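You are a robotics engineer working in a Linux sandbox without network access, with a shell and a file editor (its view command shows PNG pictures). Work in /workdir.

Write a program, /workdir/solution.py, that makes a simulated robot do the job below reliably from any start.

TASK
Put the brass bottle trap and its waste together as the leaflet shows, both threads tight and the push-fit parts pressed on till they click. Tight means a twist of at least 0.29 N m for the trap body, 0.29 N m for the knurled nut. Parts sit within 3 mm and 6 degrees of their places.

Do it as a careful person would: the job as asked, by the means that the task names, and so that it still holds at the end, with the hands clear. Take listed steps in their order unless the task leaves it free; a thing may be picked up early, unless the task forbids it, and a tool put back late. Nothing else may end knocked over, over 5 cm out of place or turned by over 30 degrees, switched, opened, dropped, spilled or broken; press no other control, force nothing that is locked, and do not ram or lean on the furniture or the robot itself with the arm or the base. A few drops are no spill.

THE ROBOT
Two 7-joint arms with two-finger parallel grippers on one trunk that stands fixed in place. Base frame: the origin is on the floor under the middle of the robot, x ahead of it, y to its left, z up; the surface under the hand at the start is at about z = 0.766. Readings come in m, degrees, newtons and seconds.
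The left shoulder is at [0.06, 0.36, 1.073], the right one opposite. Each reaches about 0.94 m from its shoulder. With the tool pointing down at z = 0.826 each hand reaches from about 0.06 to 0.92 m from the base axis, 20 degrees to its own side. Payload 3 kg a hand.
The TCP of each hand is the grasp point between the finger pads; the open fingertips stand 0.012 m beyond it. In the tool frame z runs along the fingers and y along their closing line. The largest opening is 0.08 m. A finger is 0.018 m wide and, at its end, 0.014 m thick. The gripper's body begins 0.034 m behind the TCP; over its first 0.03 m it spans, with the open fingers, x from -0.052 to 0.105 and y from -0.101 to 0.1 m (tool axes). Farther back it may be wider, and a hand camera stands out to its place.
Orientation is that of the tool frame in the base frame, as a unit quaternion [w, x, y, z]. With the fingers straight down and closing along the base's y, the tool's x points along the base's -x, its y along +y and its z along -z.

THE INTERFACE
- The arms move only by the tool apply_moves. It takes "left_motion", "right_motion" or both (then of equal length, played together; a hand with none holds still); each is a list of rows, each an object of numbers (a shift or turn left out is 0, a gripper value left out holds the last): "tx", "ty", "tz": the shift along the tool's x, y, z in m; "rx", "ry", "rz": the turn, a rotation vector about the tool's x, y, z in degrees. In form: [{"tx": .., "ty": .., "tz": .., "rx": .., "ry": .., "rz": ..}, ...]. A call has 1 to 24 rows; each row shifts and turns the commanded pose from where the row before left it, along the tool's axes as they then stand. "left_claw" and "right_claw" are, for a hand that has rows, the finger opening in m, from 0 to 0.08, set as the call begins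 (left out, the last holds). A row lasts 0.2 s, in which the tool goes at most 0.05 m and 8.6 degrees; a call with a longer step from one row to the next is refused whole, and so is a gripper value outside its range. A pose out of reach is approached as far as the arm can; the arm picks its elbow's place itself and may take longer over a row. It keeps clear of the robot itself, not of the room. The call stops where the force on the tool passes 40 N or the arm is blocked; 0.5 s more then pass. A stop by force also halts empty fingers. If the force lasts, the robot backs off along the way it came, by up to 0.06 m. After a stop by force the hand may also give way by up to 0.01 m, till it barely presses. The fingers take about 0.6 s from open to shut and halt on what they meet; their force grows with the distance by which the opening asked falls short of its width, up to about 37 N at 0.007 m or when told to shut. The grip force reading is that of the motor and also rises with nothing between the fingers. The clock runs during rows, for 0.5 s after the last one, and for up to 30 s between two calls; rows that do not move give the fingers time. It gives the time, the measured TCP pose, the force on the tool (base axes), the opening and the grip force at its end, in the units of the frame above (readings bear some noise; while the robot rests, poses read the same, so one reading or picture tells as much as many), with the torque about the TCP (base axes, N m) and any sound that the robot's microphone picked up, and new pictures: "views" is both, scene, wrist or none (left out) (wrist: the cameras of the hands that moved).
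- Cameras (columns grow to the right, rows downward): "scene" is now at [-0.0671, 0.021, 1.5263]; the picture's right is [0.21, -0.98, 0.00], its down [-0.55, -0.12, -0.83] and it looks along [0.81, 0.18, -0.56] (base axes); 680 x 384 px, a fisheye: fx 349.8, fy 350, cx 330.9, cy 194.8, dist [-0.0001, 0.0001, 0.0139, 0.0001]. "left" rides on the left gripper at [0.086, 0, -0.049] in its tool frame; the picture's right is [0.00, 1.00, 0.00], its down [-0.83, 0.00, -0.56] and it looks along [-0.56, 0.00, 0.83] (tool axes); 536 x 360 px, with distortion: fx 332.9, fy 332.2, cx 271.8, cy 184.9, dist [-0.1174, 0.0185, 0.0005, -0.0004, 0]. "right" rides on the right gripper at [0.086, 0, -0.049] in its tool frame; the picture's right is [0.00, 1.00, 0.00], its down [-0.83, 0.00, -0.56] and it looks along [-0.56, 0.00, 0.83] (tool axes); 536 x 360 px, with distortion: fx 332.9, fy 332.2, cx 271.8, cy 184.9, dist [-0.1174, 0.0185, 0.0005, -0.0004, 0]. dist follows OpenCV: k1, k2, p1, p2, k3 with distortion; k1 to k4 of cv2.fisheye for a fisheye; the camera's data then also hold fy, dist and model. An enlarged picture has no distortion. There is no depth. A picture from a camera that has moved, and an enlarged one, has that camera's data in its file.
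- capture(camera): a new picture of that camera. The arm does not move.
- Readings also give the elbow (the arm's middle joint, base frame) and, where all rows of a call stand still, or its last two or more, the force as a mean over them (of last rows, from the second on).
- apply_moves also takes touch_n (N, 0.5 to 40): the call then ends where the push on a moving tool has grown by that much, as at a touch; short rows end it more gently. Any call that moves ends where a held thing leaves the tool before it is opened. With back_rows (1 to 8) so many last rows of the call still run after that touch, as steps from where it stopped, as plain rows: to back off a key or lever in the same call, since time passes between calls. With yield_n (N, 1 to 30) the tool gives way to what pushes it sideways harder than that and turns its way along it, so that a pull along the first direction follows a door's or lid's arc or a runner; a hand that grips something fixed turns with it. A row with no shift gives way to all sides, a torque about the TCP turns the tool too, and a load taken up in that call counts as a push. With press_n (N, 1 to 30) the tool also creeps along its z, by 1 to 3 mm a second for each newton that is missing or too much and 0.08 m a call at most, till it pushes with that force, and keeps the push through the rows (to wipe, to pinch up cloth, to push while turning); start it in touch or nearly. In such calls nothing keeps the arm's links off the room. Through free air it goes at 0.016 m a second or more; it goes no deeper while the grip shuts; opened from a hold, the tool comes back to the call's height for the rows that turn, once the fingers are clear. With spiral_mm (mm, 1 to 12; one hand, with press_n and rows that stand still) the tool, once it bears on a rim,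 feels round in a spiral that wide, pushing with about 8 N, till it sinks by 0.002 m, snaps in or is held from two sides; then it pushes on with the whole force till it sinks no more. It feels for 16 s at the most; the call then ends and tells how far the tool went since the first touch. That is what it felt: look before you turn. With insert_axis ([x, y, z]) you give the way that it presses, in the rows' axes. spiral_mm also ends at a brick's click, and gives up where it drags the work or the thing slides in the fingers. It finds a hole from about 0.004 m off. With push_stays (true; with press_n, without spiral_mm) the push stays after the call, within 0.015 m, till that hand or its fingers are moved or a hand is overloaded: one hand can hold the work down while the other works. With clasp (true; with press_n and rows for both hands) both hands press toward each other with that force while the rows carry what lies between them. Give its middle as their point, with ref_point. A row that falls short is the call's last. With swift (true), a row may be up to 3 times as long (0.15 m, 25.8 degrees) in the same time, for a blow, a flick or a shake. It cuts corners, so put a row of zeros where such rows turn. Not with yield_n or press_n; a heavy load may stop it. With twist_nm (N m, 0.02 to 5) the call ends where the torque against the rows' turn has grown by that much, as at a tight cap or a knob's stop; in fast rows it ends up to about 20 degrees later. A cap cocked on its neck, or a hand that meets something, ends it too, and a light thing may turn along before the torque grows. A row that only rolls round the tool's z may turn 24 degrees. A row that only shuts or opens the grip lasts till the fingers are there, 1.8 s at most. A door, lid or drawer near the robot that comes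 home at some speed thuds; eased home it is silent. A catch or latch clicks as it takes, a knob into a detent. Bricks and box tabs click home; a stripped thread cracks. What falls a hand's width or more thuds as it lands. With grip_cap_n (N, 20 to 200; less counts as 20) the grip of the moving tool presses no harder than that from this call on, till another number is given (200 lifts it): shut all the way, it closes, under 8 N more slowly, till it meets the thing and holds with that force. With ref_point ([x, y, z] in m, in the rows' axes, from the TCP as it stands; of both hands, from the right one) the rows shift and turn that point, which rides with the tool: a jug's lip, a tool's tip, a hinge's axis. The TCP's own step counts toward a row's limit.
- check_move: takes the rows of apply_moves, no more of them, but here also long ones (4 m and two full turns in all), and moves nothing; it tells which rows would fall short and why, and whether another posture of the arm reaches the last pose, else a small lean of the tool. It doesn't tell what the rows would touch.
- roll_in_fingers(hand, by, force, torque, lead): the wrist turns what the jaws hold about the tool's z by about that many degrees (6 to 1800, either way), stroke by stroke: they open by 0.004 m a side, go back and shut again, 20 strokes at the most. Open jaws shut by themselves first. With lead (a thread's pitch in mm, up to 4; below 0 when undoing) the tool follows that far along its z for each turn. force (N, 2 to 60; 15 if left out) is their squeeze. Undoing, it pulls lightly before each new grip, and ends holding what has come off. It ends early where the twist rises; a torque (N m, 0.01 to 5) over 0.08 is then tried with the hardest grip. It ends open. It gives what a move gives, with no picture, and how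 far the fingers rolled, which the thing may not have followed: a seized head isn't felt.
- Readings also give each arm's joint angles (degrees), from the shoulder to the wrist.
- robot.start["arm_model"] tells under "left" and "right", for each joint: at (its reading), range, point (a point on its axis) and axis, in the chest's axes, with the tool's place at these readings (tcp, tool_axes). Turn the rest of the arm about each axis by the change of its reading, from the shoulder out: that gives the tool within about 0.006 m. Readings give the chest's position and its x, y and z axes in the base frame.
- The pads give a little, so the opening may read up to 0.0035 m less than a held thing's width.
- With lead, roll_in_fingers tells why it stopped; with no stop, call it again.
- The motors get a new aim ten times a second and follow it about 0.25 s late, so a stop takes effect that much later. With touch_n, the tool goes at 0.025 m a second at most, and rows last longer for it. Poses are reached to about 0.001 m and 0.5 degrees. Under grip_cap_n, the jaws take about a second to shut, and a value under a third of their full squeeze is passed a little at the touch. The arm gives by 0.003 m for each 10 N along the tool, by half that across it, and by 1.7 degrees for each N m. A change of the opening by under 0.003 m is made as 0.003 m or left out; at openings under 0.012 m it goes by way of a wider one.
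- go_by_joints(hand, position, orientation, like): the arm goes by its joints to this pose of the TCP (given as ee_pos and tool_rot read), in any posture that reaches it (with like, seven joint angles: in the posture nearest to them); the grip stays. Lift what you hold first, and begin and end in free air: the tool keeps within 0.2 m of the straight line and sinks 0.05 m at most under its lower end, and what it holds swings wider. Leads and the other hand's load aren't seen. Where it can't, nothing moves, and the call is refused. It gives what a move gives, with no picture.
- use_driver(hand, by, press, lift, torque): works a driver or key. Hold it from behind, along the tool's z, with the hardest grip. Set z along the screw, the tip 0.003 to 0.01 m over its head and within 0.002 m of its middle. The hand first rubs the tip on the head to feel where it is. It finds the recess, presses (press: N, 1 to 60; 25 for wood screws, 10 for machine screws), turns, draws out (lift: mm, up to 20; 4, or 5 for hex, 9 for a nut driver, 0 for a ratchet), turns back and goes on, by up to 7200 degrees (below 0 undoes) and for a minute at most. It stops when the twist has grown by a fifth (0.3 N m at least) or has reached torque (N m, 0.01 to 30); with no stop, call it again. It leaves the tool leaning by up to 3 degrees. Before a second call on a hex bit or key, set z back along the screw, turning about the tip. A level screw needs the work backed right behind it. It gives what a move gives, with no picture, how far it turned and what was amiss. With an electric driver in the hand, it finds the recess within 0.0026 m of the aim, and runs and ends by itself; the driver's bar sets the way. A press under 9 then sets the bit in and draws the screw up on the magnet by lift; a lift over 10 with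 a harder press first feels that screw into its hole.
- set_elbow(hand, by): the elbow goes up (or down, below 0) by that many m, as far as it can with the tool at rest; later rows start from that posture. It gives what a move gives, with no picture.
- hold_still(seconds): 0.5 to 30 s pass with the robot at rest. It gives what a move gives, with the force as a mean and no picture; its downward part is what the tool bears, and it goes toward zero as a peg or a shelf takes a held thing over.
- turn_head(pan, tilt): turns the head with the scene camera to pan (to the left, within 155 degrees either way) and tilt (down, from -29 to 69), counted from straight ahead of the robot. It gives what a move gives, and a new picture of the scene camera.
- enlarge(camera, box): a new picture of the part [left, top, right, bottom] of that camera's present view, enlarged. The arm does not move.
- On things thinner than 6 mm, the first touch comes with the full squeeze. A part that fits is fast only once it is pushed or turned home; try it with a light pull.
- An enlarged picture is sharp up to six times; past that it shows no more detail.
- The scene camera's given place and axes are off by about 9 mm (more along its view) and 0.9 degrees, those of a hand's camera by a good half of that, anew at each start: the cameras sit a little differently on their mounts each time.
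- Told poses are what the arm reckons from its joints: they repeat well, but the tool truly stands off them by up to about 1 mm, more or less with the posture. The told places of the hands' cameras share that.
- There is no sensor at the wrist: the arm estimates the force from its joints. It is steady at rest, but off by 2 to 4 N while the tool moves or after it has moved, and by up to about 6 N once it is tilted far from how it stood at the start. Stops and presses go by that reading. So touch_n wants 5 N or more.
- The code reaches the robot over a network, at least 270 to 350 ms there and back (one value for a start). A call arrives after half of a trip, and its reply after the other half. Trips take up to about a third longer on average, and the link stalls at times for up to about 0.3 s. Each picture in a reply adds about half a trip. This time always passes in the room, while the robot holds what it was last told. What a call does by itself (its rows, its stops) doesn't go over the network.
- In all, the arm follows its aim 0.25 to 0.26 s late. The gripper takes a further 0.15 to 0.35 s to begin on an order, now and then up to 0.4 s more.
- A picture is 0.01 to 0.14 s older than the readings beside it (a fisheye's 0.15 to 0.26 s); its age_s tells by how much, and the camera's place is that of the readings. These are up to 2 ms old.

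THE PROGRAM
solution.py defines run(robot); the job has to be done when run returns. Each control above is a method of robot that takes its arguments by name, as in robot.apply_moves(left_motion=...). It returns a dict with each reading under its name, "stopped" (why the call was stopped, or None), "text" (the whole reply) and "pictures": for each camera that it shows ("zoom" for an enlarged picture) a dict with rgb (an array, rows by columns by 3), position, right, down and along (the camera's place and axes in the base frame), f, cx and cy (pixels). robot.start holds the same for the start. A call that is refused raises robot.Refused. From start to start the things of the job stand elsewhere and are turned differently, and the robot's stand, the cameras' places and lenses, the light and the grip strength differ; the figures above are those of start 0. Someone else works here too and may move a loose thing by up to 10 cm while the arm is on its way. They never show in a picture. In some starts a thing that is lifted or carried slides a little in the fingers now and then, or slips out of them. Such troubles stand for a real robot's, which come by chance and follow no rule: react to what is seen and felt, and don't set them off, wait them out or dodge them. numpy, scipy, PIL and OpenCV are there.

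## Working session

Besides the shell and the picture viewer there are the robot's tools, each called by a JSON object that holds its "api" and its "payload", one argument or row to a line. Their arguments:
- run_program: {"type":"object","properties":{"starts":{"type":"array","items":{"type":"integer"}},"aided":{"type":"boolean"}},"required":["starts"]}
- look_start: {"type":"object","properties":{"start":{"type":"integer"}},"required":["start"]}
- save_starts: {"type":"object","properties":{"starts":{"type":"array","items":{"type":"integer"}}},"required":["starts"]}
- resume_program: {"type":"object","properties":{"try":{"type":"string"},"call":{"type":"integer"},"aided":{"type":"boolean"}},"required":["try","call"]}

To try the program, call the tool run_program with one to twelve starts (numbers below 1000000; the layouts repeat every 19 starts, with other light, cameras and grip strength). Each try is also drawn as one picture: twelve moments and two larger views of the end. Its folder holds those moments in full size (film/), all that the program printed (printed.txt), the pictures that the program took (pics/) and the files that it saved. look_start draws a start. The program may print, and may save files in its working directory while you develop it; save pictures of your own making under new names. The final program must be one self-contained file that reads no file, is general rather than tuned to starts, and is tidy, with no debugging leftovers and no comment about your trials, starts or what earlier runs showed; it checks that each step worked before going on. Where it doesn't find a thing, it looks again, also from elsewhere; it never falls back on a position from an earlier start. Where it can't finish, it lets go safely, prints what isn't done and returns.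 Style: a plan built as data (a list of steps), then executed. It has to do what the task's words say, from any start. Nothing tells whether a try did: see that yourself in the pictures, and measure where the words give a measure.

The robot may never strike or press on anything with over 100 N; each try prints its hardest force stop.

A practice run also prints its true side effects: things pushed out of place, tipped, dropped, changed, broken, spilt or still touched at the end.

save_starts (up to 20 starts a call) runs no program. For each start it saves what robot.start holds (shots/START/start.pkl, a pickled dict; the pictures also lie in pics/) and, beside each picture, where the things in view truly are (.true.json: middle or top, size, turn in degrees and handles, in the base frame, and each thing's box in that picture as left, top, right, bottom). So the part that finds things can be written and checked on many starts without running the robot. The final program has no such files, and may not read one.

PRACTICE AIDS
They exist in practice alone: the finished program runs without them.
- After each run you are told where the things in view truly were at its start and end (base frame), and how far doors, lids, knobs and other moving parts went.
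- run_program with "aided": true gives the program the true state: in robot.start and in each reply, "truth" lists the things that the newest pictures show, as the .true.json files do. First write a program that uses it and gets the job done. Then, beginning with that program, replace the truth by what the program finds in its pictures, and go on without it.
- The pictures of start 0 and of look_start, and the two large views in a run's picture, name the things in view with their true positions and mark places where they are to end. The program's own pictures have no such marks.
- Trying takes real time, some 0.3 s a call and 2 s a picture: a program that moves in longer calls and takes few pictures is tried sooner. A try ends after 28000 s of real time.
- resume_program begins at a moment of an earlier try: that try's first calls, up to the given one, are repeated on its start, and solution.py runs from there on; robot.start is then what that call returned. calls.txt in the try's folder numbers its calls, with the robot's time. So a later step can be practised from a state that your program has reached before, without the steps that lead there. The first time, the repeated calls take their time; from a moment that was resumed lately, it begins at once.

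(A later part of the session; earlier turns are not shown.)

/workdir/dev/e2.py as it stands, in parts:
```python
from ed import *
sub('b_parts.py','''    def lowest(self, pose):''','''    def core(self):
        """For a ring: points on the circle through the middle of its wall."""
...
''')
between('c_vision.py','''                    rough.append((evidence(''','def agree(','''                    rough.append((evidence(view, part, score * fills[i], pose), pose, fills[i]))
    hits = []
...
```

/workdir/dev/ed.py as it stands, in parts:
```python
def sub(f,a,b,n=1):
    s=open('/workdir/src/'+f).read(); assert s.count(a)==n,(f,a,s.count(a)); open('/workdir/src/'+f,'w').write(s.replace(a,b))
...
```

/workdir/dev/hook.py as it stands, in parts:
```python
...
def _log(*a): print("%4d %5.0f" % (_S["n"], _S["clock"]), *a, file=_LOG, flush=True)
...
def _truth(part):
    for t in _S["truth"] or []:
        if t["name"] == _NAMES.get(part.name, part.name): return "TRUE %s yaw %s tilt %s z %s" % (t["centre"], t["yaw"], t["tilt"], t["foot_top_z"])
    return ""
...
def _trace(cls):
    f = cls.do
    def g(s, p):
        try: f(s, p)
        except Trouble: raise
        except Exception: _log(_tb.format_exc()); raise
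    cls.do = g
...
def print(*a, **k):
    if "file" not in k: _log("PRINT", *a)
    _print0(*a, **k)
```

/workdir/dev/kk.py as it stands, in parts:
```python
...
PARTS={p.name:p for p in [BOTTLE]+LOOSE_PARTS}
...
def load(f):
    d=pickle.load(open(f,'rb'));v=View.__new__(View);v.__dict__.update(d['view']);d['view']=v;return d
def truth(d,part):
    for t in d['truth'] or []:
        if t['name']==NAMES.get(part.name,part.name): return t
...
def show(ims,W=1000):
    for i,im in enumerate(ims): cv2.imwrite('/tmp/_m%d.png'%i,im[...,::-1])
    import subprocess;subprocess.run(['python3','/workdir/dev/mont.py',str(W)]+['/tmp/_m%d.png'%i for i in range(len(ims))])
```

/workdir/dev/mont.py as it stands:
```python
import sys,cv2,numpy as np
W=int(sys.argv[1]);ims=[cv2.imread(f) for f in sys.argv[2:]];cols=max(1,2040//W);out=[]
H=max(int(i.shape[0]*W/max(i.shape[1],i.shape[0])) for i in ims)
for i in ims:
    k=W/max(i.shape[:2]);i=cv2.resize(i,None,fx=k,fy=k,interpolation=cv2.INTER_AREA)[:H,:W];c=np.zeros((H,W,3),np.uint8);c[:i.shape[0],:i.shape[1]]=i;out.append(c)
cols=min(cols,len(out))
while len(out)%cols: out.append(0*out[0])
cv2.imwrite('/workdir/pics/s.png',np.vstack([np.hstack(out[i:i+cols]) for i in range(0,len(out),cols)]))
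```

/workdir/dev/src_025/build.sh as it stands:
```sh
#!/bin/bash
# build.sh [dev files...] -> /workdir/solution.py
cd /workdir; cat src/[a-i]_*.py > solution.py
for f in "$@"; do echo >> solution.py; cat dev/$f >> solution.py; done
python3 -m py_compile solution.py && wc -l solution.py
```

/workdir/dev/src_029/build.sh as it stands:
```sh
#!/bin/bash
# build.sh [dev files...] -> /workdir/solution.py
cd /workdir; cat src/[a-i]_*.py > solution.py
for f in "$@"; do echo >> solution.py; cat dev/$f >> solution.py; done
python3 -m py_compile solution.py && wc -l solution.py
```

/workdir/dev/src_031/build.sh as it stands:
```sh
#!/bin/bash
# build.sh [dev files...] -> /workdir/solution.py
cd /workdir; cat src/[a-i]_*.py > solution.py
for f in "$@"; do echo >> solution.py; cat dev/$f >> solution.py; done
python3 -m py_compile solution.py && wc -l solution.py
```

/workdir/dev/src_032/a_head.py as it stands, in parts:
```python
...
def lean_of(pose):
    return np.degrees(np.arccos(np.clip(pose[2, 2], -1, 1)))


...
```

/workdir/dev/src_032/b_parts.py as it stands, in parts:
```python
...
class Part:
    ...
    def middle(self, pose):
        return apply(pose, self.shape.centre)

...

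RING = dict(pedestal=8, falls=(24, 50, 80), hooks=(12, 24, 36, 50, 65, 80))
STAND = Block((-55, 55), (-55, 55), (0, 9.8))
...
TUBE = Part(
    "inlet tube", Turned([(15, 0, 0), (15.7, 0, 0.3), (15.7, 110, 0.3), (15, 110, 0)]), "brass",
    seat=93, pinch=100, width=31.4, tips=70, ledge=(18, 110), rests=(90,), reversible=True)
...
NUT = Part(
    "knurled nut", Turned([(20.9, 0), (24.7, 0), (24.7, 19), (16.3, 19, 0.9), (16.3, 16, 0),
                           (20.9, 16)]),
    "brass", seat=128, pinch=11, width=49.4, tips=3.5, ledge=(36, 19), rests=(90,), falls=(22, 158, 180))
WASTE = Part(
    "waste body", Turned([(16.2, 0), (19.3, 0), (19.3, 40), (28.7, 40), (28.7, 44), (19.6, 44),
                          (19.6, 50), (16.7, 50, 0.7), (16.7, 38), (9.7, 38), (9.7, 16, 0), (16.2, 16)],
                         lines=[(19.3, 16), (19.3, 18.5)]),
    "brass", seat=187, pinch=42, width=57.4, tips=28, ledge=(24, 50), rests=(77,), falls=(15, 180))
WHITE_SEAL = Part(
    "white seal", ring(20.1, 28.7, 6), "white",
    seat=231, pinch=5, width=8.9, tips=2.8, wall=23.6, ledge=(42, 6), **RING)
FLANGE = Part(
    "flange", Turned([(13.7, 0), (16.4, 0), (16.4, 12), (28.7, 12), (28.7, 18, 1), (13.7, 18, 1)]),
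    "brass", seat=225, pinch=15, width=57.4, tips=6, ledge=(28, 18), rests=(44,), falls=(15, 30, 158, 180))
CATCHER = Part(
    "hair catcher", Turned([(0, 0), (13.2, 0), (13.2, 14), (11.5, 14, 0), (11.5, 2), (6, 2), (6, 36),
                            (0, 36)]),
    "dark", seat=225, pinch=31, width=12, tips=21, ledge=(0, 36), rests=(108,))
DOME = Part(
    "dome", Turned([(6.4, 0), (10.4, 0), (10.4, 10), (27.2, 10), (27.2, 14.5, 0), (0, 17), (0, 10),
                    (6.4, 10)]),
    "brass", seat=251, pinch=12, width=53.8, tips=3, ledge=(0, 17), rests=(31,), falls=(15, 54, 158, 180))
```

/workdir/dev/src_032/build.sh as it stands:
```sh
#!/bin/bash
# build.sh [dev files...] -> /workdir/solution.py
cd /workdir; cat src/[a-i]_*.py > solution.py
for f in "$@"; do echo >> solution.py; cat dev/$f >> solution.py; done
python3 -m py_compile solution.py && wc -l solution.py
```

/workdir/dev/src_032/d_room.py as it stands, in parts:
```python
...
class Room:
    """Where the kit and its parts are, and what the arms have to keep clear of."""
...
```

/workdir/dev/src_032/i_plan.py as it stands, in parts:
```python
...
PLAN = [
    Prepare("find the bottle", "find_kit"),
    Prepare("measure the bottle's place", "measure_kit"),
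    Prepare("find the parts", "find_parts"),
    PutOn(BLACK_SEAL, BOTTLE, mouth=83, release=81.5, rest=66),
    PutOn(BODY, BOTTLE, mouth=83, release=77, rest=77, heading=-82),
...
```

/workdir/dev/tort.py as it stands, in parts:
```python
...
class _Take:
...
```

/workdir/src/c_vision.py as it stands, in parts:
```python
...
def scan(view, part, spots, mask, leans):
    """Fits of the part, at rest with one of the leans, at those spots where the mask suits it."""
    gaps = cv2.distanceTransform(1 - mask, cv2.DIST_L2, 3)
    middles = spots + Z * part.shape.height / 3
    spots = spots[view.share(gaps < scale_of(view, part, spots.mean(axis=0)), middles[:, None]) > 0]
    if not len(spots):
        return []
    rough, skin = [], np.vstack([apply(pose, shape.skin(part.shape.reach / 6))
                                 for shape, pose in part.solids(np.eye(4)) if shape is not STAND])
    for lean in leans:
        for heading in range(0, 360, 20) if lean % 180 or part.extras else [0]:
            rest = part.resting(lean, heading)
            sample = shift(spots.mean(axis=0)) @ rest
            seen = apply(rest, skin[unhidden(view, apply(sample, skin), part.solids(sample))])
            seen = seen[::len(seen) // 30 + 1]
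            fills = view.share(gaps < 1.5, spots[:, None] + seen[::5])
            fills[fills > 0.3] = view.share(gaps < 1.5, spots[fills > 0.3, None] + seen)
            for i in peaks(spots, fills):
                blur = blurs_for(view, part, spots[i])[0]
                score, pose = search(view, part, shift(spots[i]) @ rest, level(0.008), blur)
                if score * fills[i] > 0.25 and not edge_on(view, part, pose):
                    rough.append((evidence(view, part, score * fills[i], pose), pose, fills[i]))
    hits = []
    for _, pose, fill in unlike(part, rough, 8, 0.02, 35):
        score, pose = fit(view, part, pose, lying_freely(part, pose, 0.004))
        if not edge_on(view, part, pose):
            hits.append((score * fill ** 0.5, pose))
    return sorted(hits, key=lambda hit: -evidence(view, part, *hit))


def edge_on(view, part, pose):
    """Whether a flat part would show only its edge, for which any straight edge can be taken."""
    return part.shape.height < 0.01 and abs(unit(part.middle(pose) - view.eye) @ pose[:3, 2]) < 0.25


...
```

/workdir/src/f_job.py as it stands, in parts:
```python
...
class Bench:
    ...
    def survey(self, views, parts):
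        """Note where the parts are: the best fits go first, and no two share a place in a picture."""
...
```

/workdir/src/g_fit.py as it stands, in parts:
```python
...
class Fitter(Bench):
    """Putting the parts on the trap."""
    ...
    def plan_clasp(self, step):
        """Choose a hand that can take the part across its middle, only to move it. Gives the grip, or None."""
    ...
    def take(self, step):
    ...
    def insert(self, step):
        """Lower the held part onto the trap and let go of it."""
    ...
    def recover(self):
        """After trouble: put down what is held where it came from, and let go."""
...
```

```bash
cd /workdir; cat > /tmp/e3.py <<'EOF'
import sys; sys.path.insert(0,'/workdir/dev')
from ed import *
sub('c_vision.py','''        if not edge_on(view, part, pose):
            hits.append((score * fill ** 0.5, pose))
''','''        if not edge_on(view, part, pose):
            propped = bool(part.hooks) and lean_of(pose) > 45  # a ring seldom stays that steep
            hits.append((score * fill ** 0.5 * (1 - 0.15 * propped), pose))
''')
sub('b_parts.py','falls=(24, 50, 80)','falls=(14, 26, 50, 80)')
EOF
cp -r src dev/src_033pre; python3 /tmp/e3.py; src/build.sh; cd dev
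cat > t_sur2.py <<'EOF'
from kk import *
import sys,time
cv2.setNumThreads(1)
for arg in sys.argv[1:]:
    run,first,name=arg.split(':');first=int(first)
    fs=[f for f in sorted(glob.glob('/workdir/runs/%s/k*_survey.pkl'%run)) if int(f[-15:-11])>first][:4]
    part=[p for n,p in PARTS.items() if name in n][0]
    ds=[load(f) for f in fs];st=ds[0]['state'];t=truth(ds[-1],part)
    b=Fitter.__new__(Fitter);b.room=Room(st['kit']);b.room.fitted={PARTS[a]:T for a,T in st['fitted'].items()};b.fallen={part};b.misses=[]
    b.room.loose={PARTS[a]:T for a,T in st['loose'].items()}
    t0=time.time();b.survey([d['view'] for d in ds],[part]);T=b.room.loose.get(part)
    print(run,first,name,'TRUE',t and (t['centre'],t['tilt']),'->',None if T is None else ((part.middle(T)*1e3).round(),round(lean_of(T))),'%.0fs'%(time.time()-t0))
EOF
for r in 308 309; do grep -n "SURVEY" ../runs/032_start$r/log.txt | tail -n +11 | cut -c1-110 | head -12; done
```

```text
1891 solution.py
90:  81   185 SURVEY white seal mid [687.12 389.84 789.79] lean 50.0 head 0.2 foot 787.9
108: 101   274 SURVEY white seal mid [461.84 111.57 789.79] lean 50.0 head 0.5 foot 787.9
114: 111   318 SURVEY white seal mid [461.96  69.12 789.79] lean 50.0 head -0.6 foot 787.9
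120: 121   362 SURVEY white seal mid [687.45 391.57 789.79] lean 50.0 head -0.3 foot 787.9
134: 137   436 SURVEY white seal mid [687.31 389.34 789.79] lean 50.0 head -1.2 foot 787.9
152: 157   531 SURVEY white seal mid [687.46 390.93 789.79] lean 50.0 head -0.5 foot 787.9
170: 177   625 SURVEY white seal mid [ 531.64 -104.18  803.9 ] lean 80.0 head -176.0 foot 803.4
232: 232   763 SURVEY black seal mid [527.41 211.43 785.7 ] lean 0.0 head 0.0 foot 783.2
233: 232   763 SURVEY hair catcher mid [604.57 -10.75 786.36] lean 108.0 head 90.2 foot 791.9
251: 252   812 SURVEY black seal mid [527.43 211.44 785.7 ] lean 0.0 head 0.0 foot 783.2
252: 252   812 SURVEY hair catcher mid [604.77 -10.57 786.36] lean 108.0 head 90.5 foot 791.9
270: 272   863 SURVEY black seal mid [527.42 211.43 785.7 ] lean 0.0 head 0.0 foot 783.2
118: 105   236 SURVEY black seal mid [575.98 114.14 779.74] lean 24.0 head -160.0 foot 777.5
119: 105   236 SURVEY hair catcher mid [715.33 -90.09 793.8 ] lean 0.0 head 0.0 foot 775.8
219: 193   434 SURVEY white seal mid [564.02 136.15 790.39] lean 50.0 head 0.9 foot 788.5
226: 204   481 SURVEY white seal mid [563.83 132.8  790.39] lean 50.0 head 0.6 foot 788.5
232: 214   526 SURVEY white seal mid [564.74  16.16 790.39] lean 50.0 head -0.3 foot 788.5
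238: 224   571 SURVEY white seal mid [564.53 -20.76 790.39] lean 50.0 head 0.6 foot 788.5
244: 234   617 SURVEY white seal mid [561.2  -51.68 790.39] lean 50.0 head 10.7 foot 788.5
250: 244   663 SURVEY white seal mid [563.76 163.23 790.39] lean 50.0 head 0.6 foot 788.5
258: 254   709 SURVEY white seal mid [ 637.59 -158.83  804.5 ] lean 80.0 head 0.7 foot 804.0
264: 264   754 SURVEY white seal mid [803.   343.81 790.39] lean 50.0 head 0.5 foot 788.5
265: 269   788 SURVEY white seal mid [564.4   63.31 790.39] lean 50.0 head 0.2 foot 788.5
271: 279   834 SURVEY white seal mid [563.95 163.38 790.39] lean 50.0 head 0.7 foot 788.5
```

```bash
cd /workdir/dev; python3 t_sur2.py 032_start308:76:white 032_start308:170:white 032_start309:188:white 032_start309:249:white 032_start309:100:black 2>&1 | tail; head -30 kk.py
```

```text
032_start308 76 white TRUE ([0.546, -0.109, 0.785], 166) -> (array([ 545., -108.,  785.]), 14) 76s
032_start308 170 white TRUE ([0.546, -0.109, 0.785], 166) -> (array([ 546., -107.,  785.]), 14) 72s
032_start309 188 white TRUE ([0.66, -0.164, 0.784], 167) -> (array([ 657., -164.,  786.]), 14) 77s
032_start309 249 white TRUE ([0.66, -0.164, 0.784], 167) -> (array([ 657., -163.,  786.]), 14) 80s
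032_start309 100 black TRUE ([0.581, 0.118, 0.777], 19) -> (array([576., 114., 781.]), 26) 21s
"""load kept views with the current source"""
import sys,pickle,glob,numpy as np,cv2,types
src=''.join(open(f).read() for f in sorted(glob.glob('/workdir/src/[a-i]_*.py')))
S=types.ModuleType('S');sys.modules['S']=S;exec(compile(src,'S','exec'),S.__dict__)
globals().update({k:v for k,v in S.__dict__.items() if not k.startswith('__')})
np.set_printoptions(precision=2,suppress=True,linewidth=200)
PARTS={p.name:p for p in [BOTTLE]+LOOSE_PARTS}
NAMES={"bottle":"trap bottle","flange":"waste flange","dome":"waste dome"}
def load(f):
    d=pickle.load(open(f,'rb'));v=View.__new__(View);v.__dict__.update(d['view']);d['view']=v;return d
def truth(d,part):
    for t in d['truth'] or []:
        if t['name']==NAMES.get(part.name,part.name): return t
def draw(view,items,k=3,crop=None):
    im=cv2.resize(view.rgb,None,fx=k,fy=k,interpolation=cv2.INTER_CUBIC);us=[]
    for (part,T,bl),c in zip(items,[(255,0,255),(0,255,0),(0,255,255)]*3):
        u=view.project(outline(view,part,T,bl,4)[0]);us.append(u)
        for p in u: cv2.circle(im,(int((k*p[0]+(k-1)/2)*8),int((k*p[1]+(k-1)/2)*8)),8,c,-1,cv2.LINE_AA,shift=3)
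    if crop is not None:
        lo=np.maximum(us[0].min(0)*k-crop,0).astype(int);hi=(us[0].max(0)*k+crop).astype(int);im=im[lo[1]:hi[1],lo[0]:hi[0]]
    return im
def show(ims,W=1000):
    for i,im in enumerate(ims): cv2.imwrite('/tmp/_m%d.png'%i,im[...,::-1])
    import subprocess;subprocess.run(['python3','/workdir/dev/mont.py',str(W)]+['/tmp/_m%d.png'%i for i in range(len(ims))])
```

```bash
cd /workdir; cat > dev/clasp.py <<'EOF'
# ================================================================ development: force the clasp
_force = {"on": False}
_cg0 = Fitter.choose_grip
def _cg(s, step):
    if _force["on"]:
        g = s.plan_clasp(step); _log("PRINT DEV clasp", g is not None)
        if g: return g
    return _cg0(s, step)
Fitter.choose_grip = _cg
@dataclass
class _Clasp:
    step: object
    words: str
    first: bool = True
    def do(t, s):
        _log("TRUTH", _truth(t.step.part))
        _force["on"], t.first = t.first, False
        try: s.take(t.step)
        finally: _force["on"] = False
        _log("PRINT DEV taken"); s.recover(); s.origin, s.failed_grips = None, []
_trace(_Clasp)
_LIMIT = 800
_c = [q for q in _rest if q.part in (NUT, FLANGE, DOME, CATCHER, WASTE, TUBE)][:4]
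_w = [q for q in _steps if q.part is WHITE_SEAL][0]
PLAN[:] = PLAN[:3] + [_Clasp(q, "clasp the %s 0" % q.part.name.replace(" ", "_")) for q in _c] + [_Take(_w, "take the white_seal %d" % i, i < 2) for i in range(3)] + PLAN[-1:]
EOF
src/build.sh hook.py tort.py clasp.py
```

```text
2099 solution.py
```

{"api": "run_program", "payload": {
  "starts": [310,305],
  "aided": true
}}

```text
start 310: the program ran to its end; ended at 583 s after 251 calls; force stops 0; side effects: none; picture: runs/033_start310/film.png
truly, at the start (base frame, m): black seal middle [0.628, 0.26, 0.785], turned -90.0 degrees; inlet tube middle [0.858, 0.235, 0.83], turned -90.0 degrees; blue washer middle [0.705, 0.27, 0.786], turned -90.0 degrees; white seal middle [0.633, -0.09, 0.786], turned -90.0 degrees; hair catcher middle [0.718, 0.01, 0.793], turned -90.0 degrees; trap body middle [0.783, 0.274, 0.808], turned -90.0 degrees; knurled nut middle [0.72, -0.065, 0.784], turned -90.0 degrees; waste body middle [0.633, 0.0, 0.8], turned -90.0 degrees; waste flange middle [0.633, -0.18, 0.784], turned -90.0 degrees; waste dome middle [0.72, -0.155, 0.783], turned -90.0 degrees; wad of toilet paper middle [0.63, 0.388, 0.783], turned 8.0 degrees; lid middle [0.7, 0.46, 0.814], turned -90.0 degrees; wad of toilet paper middle [0.724, 0.378, 0.785], turned 121.0 degrees; trap bottle middle [0.683, 0.125, 0.816], turned -90.0 degrees; bottle trap leaflet middle [0.835, -0.035, 0.923], turned -90.0 degrees; face cream jar middle [0.7, 0.46, 0.791], turned -90.0 degrees
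truly, at the end (base frame, m): black seal middle [0.628, 0.26, 0.785], turned -90.0 degrees; inlet tube middle [0.858, 0.235, 0.83], turned -90.0 degrees; blue washer middle [0.705, 0.27, 0.786], turned -90.0 degrees; white seal middle [0.491, 0.283, 0.788], turned -39.0 degrees; hair catcher middle [0.718, 0.01, 0.793], turned -90.0 degrees; trap body middle [0.783, 0.274, 0.808], turned -90.0 degrees; knurled nut middle [0.495, 0.287, 0.775], turned -101.0 degrees; waste body middle [0.492, -0.037, 0.791], turned -121.0 degrees; waste flange middle [0.492, -0.117, 0.775], turned 80.0 degrees; waste dome middle [0.491, 0.123, 0.774], turned -45.0 degrees; wad of toilet paper middle [0.63, 0.388, 0.783], turned 8.0 degrees; toothbrush middle [0.62, 0.53, 0.774], turned 92.0 degrees
truly, parts that move: bench door turns from 0 (shut) to 100 (open) degrees: 0 at the start, 0 to 0 on the way, 0 at the end; top centre drawer slides from 0 (shut) to 420 (open) mm: 0 at the start, 0 to 0 on the way, 0 at the end
Trying to clasp the waste_body 0: it first had to be moved to where the fingers can get round it
Trying to clasp the dome 0: it first had to be moved to where the fingers can get round it
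Trying to clasp the knurled_nut 0: it first had to be moved to where the fingers can get round it
Trying to clasp the knurled_nut 0: it slipped out of the fingers
Trying to clasp the flange 0: it first had to be moved to where the fingers can get round it
Trying to take the white_seal 2: it first had to be moved to where the fingers can get round it

start 305: the program ran to its end; ended at 577 s after 245 calls; force stops 0; side effects: none; picture: runs/033_start305/film.png
truly, at the start (base frame, m): black seal middle [0.528, 0.21, 0.785], turned -90.0 degrees; inlet tube middle [0.758, 0.185, 0.83], turned -90.0 degrees; blue washer middle [0.605, 0.22, 0.786], turned -90.0 degrees; white seal middle [0.533, -0.14, 0.786], turned -90.0 degrees; hair catcher middle [0.432, 0.1, 0.777], turned 178.0 degrees; trap body middle [0.683, 0.224, 0.808], turned -90.0 degrees; knurled nut middle [0.62, -0.115, 0.784], turned -90.0 degrees; waste body middle [0.533, -0.05, 0.8], turned -90.0 degrees; waste flange middle [0.533, -0.23, 0.784], turned -90.0 degrees; waste dome middle [0.62, -0.205, 0.783], turned -90.0 degrees; bottle trap leaflet middle [0.735, -0.085, 0.923], turned -90.0 degrees; wad of toilet paper middle [0.624, 0.328, 0.785], turned 121.0 degrees; lid middle [0.6, 0.41, 0.814], turned -90.0 degrees; measuring jug middle [0.855, 0.295, 0.838], turned -94.0 degrees; wad of toilet paper middle [0.53, 0.338, 0.783], turned 8.0 degrees; face cream jar middle [0.6, 0.41, 0.791], turned -90.0 degrees
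truly, at the end (base frame, m): black seal middle [0.528, 0.21, 0.785], turned -90.0 degrees; inlet tube middle [0.758, 0.185, 0.83], turned -90.0 degrees; blue washer middle [0.605, 0.22, 0.786], turned -90.0 degrees; white seal middle [0.387, 0.225, 0.769], turned -123.0 degrees; hair catcher middle [0.398, -0.013, 0.777], turned 178.0 degrees; trap body middle [0.683, 0.224, 0.808], turned -90.0 degrees; knurled nut middle [0.62, -0.115, 0.784], turned -90.0 degrees; waste body middle [0.405, -0.172, 0.791], turned -120.0 degrees; waste flange middle [0.533, -0.23, 0.784], turned -90.0 degrees; waste dome middle [0.391, 0.146, 0.774], turned -40.0 degrees; wad of toilet paper middle [0.53, 0.338, 0.783], turned 8.0 degrees; toothbrush middle [0.52, 0.48, 0.774], turned 92.0 degrees; lid middle [0.6, 0.41, 0.814], turned -90.0 degrees; face cream jar middle [0.6, 0.41, 0.791], turned -90.0 degrees; wad of toilet paper middle [0.624, 0.328, 0.785], turned 121.0 degrees; nail brush middle [0.62, 0.56, 0.783], turned -100.0 degrees
truly, parts that move: top centre drawer slides from 0 (shut) to 420 (open) mm: 0 at the start, 0 to 0 on the way, 0 at the end; bench door turns from 0 (shut) to 100 (open) degrees: 0 at the start, 0 to 0 on the way, 0 at the end
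Trying to clasp the hair_catcher 0: it first had to be moved to where the fingers can get round it
Trying to clasp the dome 0: it first had to be moved to where the fingers can get round it
Trying to clasp the waste_body 0: it first had to be moved to where the fingers can get round it
Trying to take the white_seal 1: the fingers shut to 0.0 mm
Trying to take the white_seal 2: it first had to be moved to where the fingers can get round it
```

```bash
cd /workdir; dev/sm.sh 033_start310; echo; dev/sm.sh 033_start305; grep -n "Error\|Traceback" runs/033*/log.txt | head
```

```text
[0 t0 c1] bottle: 
[4 t8 c9] bottle's place: 
[29 t73 c19] parts: 
[36 t80 c82] waste_body 0: <<36 DEV clasp True>> E.59 E.61 <<51 it first had to be moved to where the fingers can get round it>> E.61 E.65 <<60 DEV taken>> 
[64 t174 c92] dome 0: <<64 DEV clasp True>> E.79 E.71 <<83 it first had to be moved to where the fingers can get round it>> E.77 E.81 <<94 DEV taken>> 
[98 t252 c105] knurled_nut 0: <<98 DEV clasp True>> E.69 E.71 <<116 it first had to be moved to where the fingers can get round it>> E.72 E.68 <<124 DEV taken>> <<125 it slipped out of the fingers>> E.70 E.70 <<136 DEV taken>> 
[140 t351 c131] flange 0: <<140 DEV clasp True>> E.63 E.64 <<160 it first had to be moved to where the fingers can get round it>> E.78 E.76 <<172 DEV taken>> 
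[176 t431 c145] white_seal 0: E.83 E.74 <<187 DEV taken>> <<188 DEV drop white seal rise at [-0.05 -0.21  0.23]>> (thud) 
[193 t462 c149] white_seal 1: E.84 E.73 <<204 DEV taken>> <<205 DEV drop white seal rise at [-0.05 -0.21  0.21]>> (thud) 
[210 t493 c152] white_seal 2: E.80 E.78 <<228 it first had to be moved to where the fingers can get round it>> E.57 E.72 E.71 E.66 <<245 DEV taken>> 
[249 t578 c166] hands clear: 251   583 END cpu 167 real 1001 rss 321


[0 t0 c1] bottle: 
[4 t8 c8] bottle's place: 
[29 t70 c18] parts: 
[36 t76 c73] hair_catcher 0: <<36 DEV clasp True>> E.63 E.63 <<50 it first had to be moved to where the fingers can get round it>> E.65 E.59 <<60 DEV taken>> 
[64 t170 c80] dome 0: <<64 DEV clasp True>> E.79 E.72 <<82 it first had to be moved to where the fingers can get round it>> E.78 E.80 <<90 DEV taken>> 
[94 t235 c89] waste_body 0: <<94 DEV clasp True>> E.69 E.68 <<109 it first had to be moved to where the fingers can get round it>> E.62 E.63 <<121 DEV taken>> 
[125 t307 c101] inlet_tube 0: <<125 DEV clasp False>> E.78 E.72 <<134 DEV clasp False>> E.77 E.72 <<139 DEV clasp False>> E.77 E.73 <<144 DEV clasp False>> E.77 E.72 <<152 DEV taken>> 
[156 t375 c126] white_seal 0: E.81 E.75 <<168 DEV taken>> <<170 DEV drop white seal swing at [-0.03 -0.16  0.27]>> (thud) 
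[175 t413 c132] white_seal 1: E.81 E.76 <<195 the fingers shut to 0.0 mm>> E.80 E.74 <<204 DEV taken>> <<205 DEV drop white seal lift at [-0.04 -0.15  0.03]>> 
[210 t500 c199] white_seal 2: E.81 E.73 <<226 it first had to be moved to where the fingers can get round it>> E.68 E.65 <<239 DEV taken>> 
[243 t572 c210] hands clear: 245   577 END cpu 210 real 1014 rss 329
```

```bash
cd /workdir; awk '$1>=125 && $1<=153' runs/033_start305/log.txt | grep -v "apply\|go_by" | cut -c1-230; grep -h "EXAMINE inlet" runs/031*/log.txt | cut -c1-200
```

```text
 125   307 ===== 6 clasp the inlet_tube 0 cpu 101 real 519
 125   307 TRUTH TRUE [0.758, 0.185, 0.83] yaw -90.0 tilt 0 z [0.775, 0.885]
 125   307 PRINT DEV clasp False
 131   321 EXAMINE inlet tube 0.72 0.78 mid [757.46 187.5  829.9 ] lean 0.0 head 0.0 foot 774.9 TRUE [0.758, 0.185, 0.83] yaw -90.0 tilt 0 z [0.775, 0.885]
 133   324 EXAMINE inlet tube 0.68 0.72 mid [757.53 182.45 829.9 ] lean 0.0 head 0.0 foot 774.9 TRUE [0.758, 0.185, 0.83] yaw -90.0 tilt 0 z [0.775, 0.885]
 134   326 PRINT DEV clasp False
 136   332 EXAMINE inlet tube 0.72 0.77 mid [756.22 186.66 829.9 ] lean 0.0 head 0.0 foot 774.9 TRUE [0.758, 0.185, 0.83] yaw -90.0 tilt 0 z [0.775, 0.885]
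 138   334 EXAMINE inlet tube 0.68 0.72 mid [757.58 182.77 829.9 ] lean 0.0 head 0.0 foot 774.9 TRUE [0.758, 0.185, 0.83] yaw -90.0 tilt 0 z [0.775, 0.885]
 139   336 PRINT DEV clasp False
 141   343 EXAMINE inlet tube 0.71 0.77 mid [756.37 186.98 829.9 ] lean 0.0 head 0.0 foot 774.9 TRUE [0.758, 0.185, 0.83] yaw -90.0 tilt 0 z [0.775, 0.885]
 143   345 EXAMINE inlet tube 0.68 0.73 mid [757.79 182.76 829.9 ] lean 0.0 head 0.0 foot 774.9 TRUE [0.758, 0.185, 0.83] yaw -90.0 tilt 0 z [0.775, 0.885]
 144   347 PRINT DEV clasp False
 146   354 EXAMINE inlet tube 0.72 0.77 mid [756.37 186.62 829.9 ] lean 0.0 head 0.0 foot 774.9 TRUE [0.758, 0.185, 0.83] yaw -90.0 tilt 0 z [0.775, 0.885]
 148   356 EXAMINE inlet tube 0.68 0.72 mid [757.45 183.04 829.9 ] lean 0.0 head 0.0 foot 774.9 TRUE [0.758, 0.185, 0.83] yaw -90.0 tilt 0 z [0.775, 0.885]
 152   364 PRINT DEV taken
 210   455 EXAMINE inlet tube 0.71 0.77 mid [857.19 231.52 829.7 ] lean 0.0 head 0.0 foot 774.7 
 212   457 EXAMINE inlet tube 0.69 0.77 mid [856.86 232.48 830.09] lean 1.5 head 0.0 foot 775.1 
 147   340 EXAMINE inlet tube 0.71 0.76 mid [760.42 135.58 830.1 ] lean 0.0 head 0.0 foot 775.1 
 149   342 EXAMINE inlet tube 0.70 0.75 mid [760.14 135.86 830.1 ] lean 0.0 head 0.0 foot 775.1 
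 120   290 EXAMINE inlet tube 0.73 0.77 mid [808.04 184.5  830.5 ] lean 0.0 head 0.0 foot 775.5 
 122   292 EXAMINE inlet tube 0.70 0.75 mid [808.02 184.32 830.5 ] lean 0.0 head 0.0 foot 775.5 
 131   316 EXAMINE inlet tube 0.74 0.77 mid [859.03 181.78 829.8 ] lean 0.0 head 0.0 foot 774.8 
 133   318 EXAMINE inlet tube 0.69 0.75 mid [858.67 182.22 829.8 ] lean 0.0 head 0.0 foot 774.8 
 125   300 EXAMINE inlet tube 0.74 0.78 mid [760.09 135.79 829.8 ] lean 0.0 head 0.0 foot 774.8 
 127   302 EXAMINE inlet tube 0.70 0.76 mid [759.98 135.82 829.8 ] lean 0.0 head 0.0 foot 774.8 
 124   287 EXAMINE inlet tube 0.76 0.78 mid [807.55 184.   829.6 ] lean 0.0 head 0.0 foot 774.6 
 126   289 EXAMINE inlet tube 0.72 0.76 mid [807.6  184.13 829.6 ] lean 0.0 head 0.0 foot 774.6 
 130   323 EXAMINE inlet tube 0.79 0.81 mid [860.87 182.8  830.1 ] lean 0.0 head 0.0 foot 775.1 
 132   325 EXAMINE inlet tube 0.69 0.76 mid [860.5  183.91 830.1 ] lean 0.0 head 0.0 foot 775.1 
```

```bash
cd /workdir; grep "CAL\|TOUCH" runs/033_start305/log.txt | cut -c1-250; awk '$1>=126 && $1<=153' runs/033_start305/log.txt | grep "apply\|go_by" | cut -c1-200 | head -30; grep EXAMINE runs/033_start305/log.txt | cut -c1-170 | grep -v inlet; python3 dev/mont.py 1200 runs/033_start305/v0131_examine.jpg runs/033_start305/v0133_examine.jpg
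```

```text
  13    32 CAL right 0.62 0.65 0.67 0.68 kit [583.29  74.81 765.2 ] -0.01 [-2.14 -7.34  5.08] [-0.33  0.05 -0.05] TRUE [0.583, 0.075, 0.816] yaw -90.0 tilt 0 z [0.775, 0.858]
  13    32 CAL right 0.62 0.65 0.66 0.67 kit [583.31  74.68 765.2 ] -0.02 [-2.23 -7.07  5.05] [-0.31  0.03  0.1 ] TRUE [0.583, 0.075, 0.816] yaw -90.0 tilt 0 z [0.775, 0.858]
  24    58 CAL left 0.62 0.62 0.43 0.26 kit [581.25  77.15 765.2 ] 0.49 [ 4.75 -3.72 19.63] [ 1.98 -0.47 -4.58] TRUE [0.583, 0.075, 0.816] yaw -90.0 tilt 0 z [0.775, 0.858]
  24    58 CAL left 0.50 0.46 0.48 0.38 kit [583.85  75.73 765.2 ] 2.67 [ -3.71 -11.36  26.26] [-0.36  0.74  0.53] TRUE [0.583, 0.075, 0.816] yaw -90.0 tilt 0 z [0.775, 0.858]
  29    70 TOUCH lift 9.7
 126   314     apply l 4  [ 301.4 -112.1  961.3] y-90.0 l1.1 F [-0.9, -0.9, 0.6] M [0.25, -0.24, -0.08] w67.3 q [ 15   7  48 130  -8  44 -22]  
 127   316     go_by l 0  [504.9  29.3 947.3] y-84.8 l9.4 F [-2.4, -1.5, 0.0] M [0.16, -0.29, 0.02] w67.3 q [ 21  11  14 125  10  45 -57]  
 128   318     go_by l 0  [639.3 258.  961.7] y-80.0 l15.1 F [-2.7, -0.3, -0.2] M [0.1, -0.28, 0.11] w67.3 q [ 27  14 -20 120  27  46 -92]  
 129   320     apply l 3  [742.1 202.  951.8] y-80.1 l14.7 F [-2.3, 0.3, -0.3] M [0.03, -0.33, -0.11] w67.3 q [ 24  32 -16  93  28  54 -86]  
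 130   321     apply l 1 {'_claw': 0.0454} [742.1 201.8 952.2] y-79.9 l14.8 F [-1.6, -0.1, 0.0] M [0.09, -0.17, 0.02] w45.5 q [ 24  32 -16  94  28  54 -86]  
 132   324     apply l 2  [755.6 196.6 909.8] y-80.0 l14.9 F [-2.0, -0.7, 1.3] M [0.15, -0.17, 0.04] w45.5 q [ 24  38 -16  90  31  52 -88]  
 134   326     apply l 2  [754.3 208.  951.8] y-79.9 l14.8 F [-1.2, -0.7, 0.4] M [0.19, -0.13, -0.02] w45.5 q [ 23  34 -17  90  29  55 -87]  
 135   332     go_by l 0  [752.1 202.9 952.3] y-75.1 l15.1 F [-2.0, -0.8, 0.3] M [0.14, -0.16, 0.04] w45.5 q [ 28  34 -22  92  32  54 -84]  
 137   334     apply l 2  [753.4 196.1 909.7] y-75.1 l15.1 F [-1.9, -0.5, -0.3] M [0.18, -0.2, 0.09] w45.5 q [ 27  38 -20  92  34  50 -85]  
 139   336     apply l 2  [750.6 207.  952.3] y-75.1 l15.1 F [-2.0, -0.3, -1.5] M [-0.02, -0.25, 0.11] w45.5 q [ 27  34 -21  92  32  54 -84]  
 140   343     go_by l 0  [752.3 202.3 951.8] y-75.1 l15.0 F [-1.8, -0.3, -1.0] M [0.06, -0.25, -0.03] w45.5 q [ 27  34 -21  92  32  54 -83]  
 142   345     apply l 2  [754.2 196.6 909.2] y-75.1 l15.1 F [-2.0, -1.3, 0.3] M [0.17, -0.32, 0.06] w45.5 q [ 28  38 -20  92  35  50 -85]  
 144   347     apply l 2  [751.3 207.1 952.6] y-75.1 l15.1 F [-1.9, -1.3, 0.4] M [0.16, -0.22, 0.06] w45.5 q [ 28  34 -22  92  32  54 -84]  
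 145   354     go_by l 0  [752.4 203.  951.9] y-75.1 l15.0 F [-2.3, 0.2, 0.5] M [0.09, -0.33, -0.05] w45.5 q [ 28  34 -21  92  32  54 -83]  
 147   356     apply l 2  [754.3 195.7 909.8] y-75.1 l15.1 F [-2.0, -0.3, -0.1] M [0.14, -0.28, 0.03] w45.5 q [ 27  38 -19  92  34  50 -84]  
 149   358     apply l 1  [754.6 192.1 910.8] y-75.1 l15.1 F [-2.4, 0.0, -0.7] M [0.01, -0.33, 0.04] w45.5 q [ 27  38 -19  91  34  50 -84]  
 150   361     apply l 10 {'touch_n': 7} [756.9 183.2 874.6] y-75.1 l15.1 F [-2.1, -0.9, -0.1] M [0.01, -0.28, 0.06] w45.5 q [ 28  42 -19  90  36  48 -85]  
 151   363     apply l 1 {'grip_cap_n': 200, '_claw': 0.0} [757.2 182.9 874.7] y-75.1 l15.1 F [-1.6, -0.5, -0.2] M [0.15, -0.19, 0.04] w31.7 q [ 28  42 -19  90  36  48 -85]  
 152   364     apply l 3  [757.2 183.  905. ] y-75.1 l15.0 F [-2.1, -1.0, -1.6] M [0.16, -0.2, 0.0] w31.7 q [ 28  39 -20  90  34  50 -84]  
 153   366     go_by l 0  [757.6 183.  914.7] y-75.1 l15.0 F [-2.3, -0.8, -1.4] M [0.16, -0.29, 0.06] w31.7 q [ 27  38 -18  90  33  51 -83]  
  40   114 EXAMINE hair catcher 0.62 0.63 mid [431.71  98.54 777.06] lean 108.0 head -2.5 foot 782.6 TRUE [0.432, 0.1, 0.777] yaw 178.0 tilt 108 z [0.759, 0.795]
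  42   116 EXAMINE hair catcher 0.53 0.63 mid [432.46  98.24 777.06] lean 108.0 head -2.3 foot 782.6 TRUE [0.432, 0.1, 0.777] yaw 178.0 tilt 108 z [0.759, 0.795]
  54   149 EXAMINE hair catcher 0.58 0.65 mid [399.08 -12.82 777.06] lean 108.0 head -2.7 foot 782.6 TRUE [0.396, -0.015, 0.777] yaw -169.0 tilt 109 z [0.758, 0.796]
  56   151 EXAMINE hair catcher 0.44 0.59 mid [399.88 -12.82 780.78] lean 108.4 head -2.5 foot 786.5 TRUE [0.396, -0.015, 0.777] yaw -169.0 tilt 109 z [0.758, 0.796]
  70   183 EXAMINE dome 0.77 0.79 mid [ 620.45 -205.18  783.4 ] lean 0.0 head 0.0 foot 774.9 TRUE [0.62, -0.205, 0.783] yaw -90.0 tilt 0 z [0.775, 0.792]
  72   185 EXAMINE dome 0.72 0.72 mid [ 620.62 -205.01  783.4 ] lean 0.0 head 0.0 foot 774.9 TRUE [0.62, -0.205, 0.783] yaw -90.0 tilt 0 z [0.775, 0.792]
  84   215 EXAMINE dome 0.77 0.78 mid [390.18 146.47 774.4 ] lean 0.0 head 50.0 foot 765.9 TRUE [0.39, 0.146, 0.774] yaw -40.0 tilt 0 z [0.766, 0.783]
  86   217 EXAMINE dome 0.80 0.80 mid [390.34 146.71 774.4 ] lean 0.0 head 50.0 foot 765.9 TRUE [0.39, 0.146, 0.774] yaw -40.0 tilt 0 z [0.766, 0.783]
  98   241 EXAMINE waste body 0.68 0.69 mid [533.52 -50.86 799.9 ] lean 0.0 head 0.0 foot 774.9 TRUE [0.533, -0.05, 0.8] yaw -90.0 tilt 0 z [0.775, 0.825]
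 100   243 EXAMINE waste body 0.66 0.68 mid [533.04 -50.78 799.9 ] lean 0.0 head 0.0 foot 774.9 TRUE [0.533, -0.05, 0.8] yaw -90.0 tilt 0 z [0.775, 0.825]
 115   286 EXAMINE waste body 0.47 0.62 mid [ 404.76 -168.46  794.58] lean 0.9 head -30.0 foot 769.6 TRUE [0.405, -0.172, 0.791] yaw -120.0 tilt 0 z [0.766, 0.816]
 117   288 EXAMINE waste body 0.62 0.63 mid [ 404.29 -168.47  794.58] lean 0.9 head -30.0 foot 769.6 TRUE [0.405, -0.172, 0.791] yaw -120.0 tilt 0 z [0.766, 0.816]
 161   388 EXAMINE white seal 0.55 0.81 mid [ 533.93 -134.5   790.57] lean 0.8 head 0.0 foot 787.6 TRUE [0.533, -0.14, 0.786] yaw -90.0 tilt 0 z [0.783, 0.789]
 163   391 EXAMINE white seal 0.75 0.75 mid [ 533.7  -133.85  790.57] lean 1.0 head 0.0 foot 787.6 TRUE [0.533, -0.14, 0.786] yaw -90.0 tilt 0 z [0.783, 0.789]
 186   460 EXAMINE white seal 0.47 0.81 mid [546.63 -75.11 782.36] lean 0.9 head 0.0 foot 779.4 TRUE [0.55, -0.077, 0.778] yaw -77.0 tilt 0 z [0.775, 0.781]
 188   462 EXAMINE white seal 0.76 0.76 mid [546.26 -75.25 782.36] lean 0.9 head 0.0 foot 779.4 TRUE [0.55, -0.077, 0.778] yaw -77.0 tilt 0 z [0.775, 0.781]
 197   478 EXAMINE white seal 0.80 0.80 mid [548.97 -71.82 782.36] lean 0.9 head 0.0 foot 779.4 TRUE [0.55, -0.077, 0.778] yaw -77.0 tilt 0 z [0.775, 0.781]
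 199   480 EXAMINE white seal 0.74 0.74 mid [548.77 -71.61 782.36] lean 0.9 head 0.0 foot 779.4 TRUE [0.55, -0.077, 0.778] yaw -77.0 tilt 0 z [0.775, 0.781]
 213   505 EXAMINE white seal 0.81 0.81 mid [545.57 -68.66 782.36] lean 0.9 head 0.0 foot 779.4 TRUE [0.549, -0.072, 0.778] yaw -65.0 tilt 0 z [0.775, 0.781]
 215   508 EXAMINE white seal 0.72 0.73 mid [545.15 -68.55 782.36] lean 0.9 head 0.0 foot 779.4 TRUE [0.549, -0.072, 0.778] yaw -65.0 tilt 0 z [0.775, 0.781]
 232   550 EXAMINE white seal 0.67 0.68 mid [387.18 225.9  768.9 ] lean 0.0 head 0.0 foot 765.9 TRUE [0.387, 0.226, 0.769] yaw -124.0 tilt 0 z [0.766, 0.772]
 234   552 EXAMINE white seal 0.62 0.65 mid [387.13 225.64 768.9 ] lean 0.0 head 0.0 foot 765.9 TRUE [0.387, 0.226, 0.769] yaw -124.0 tilt 0 z [0.766, 0.772]
```

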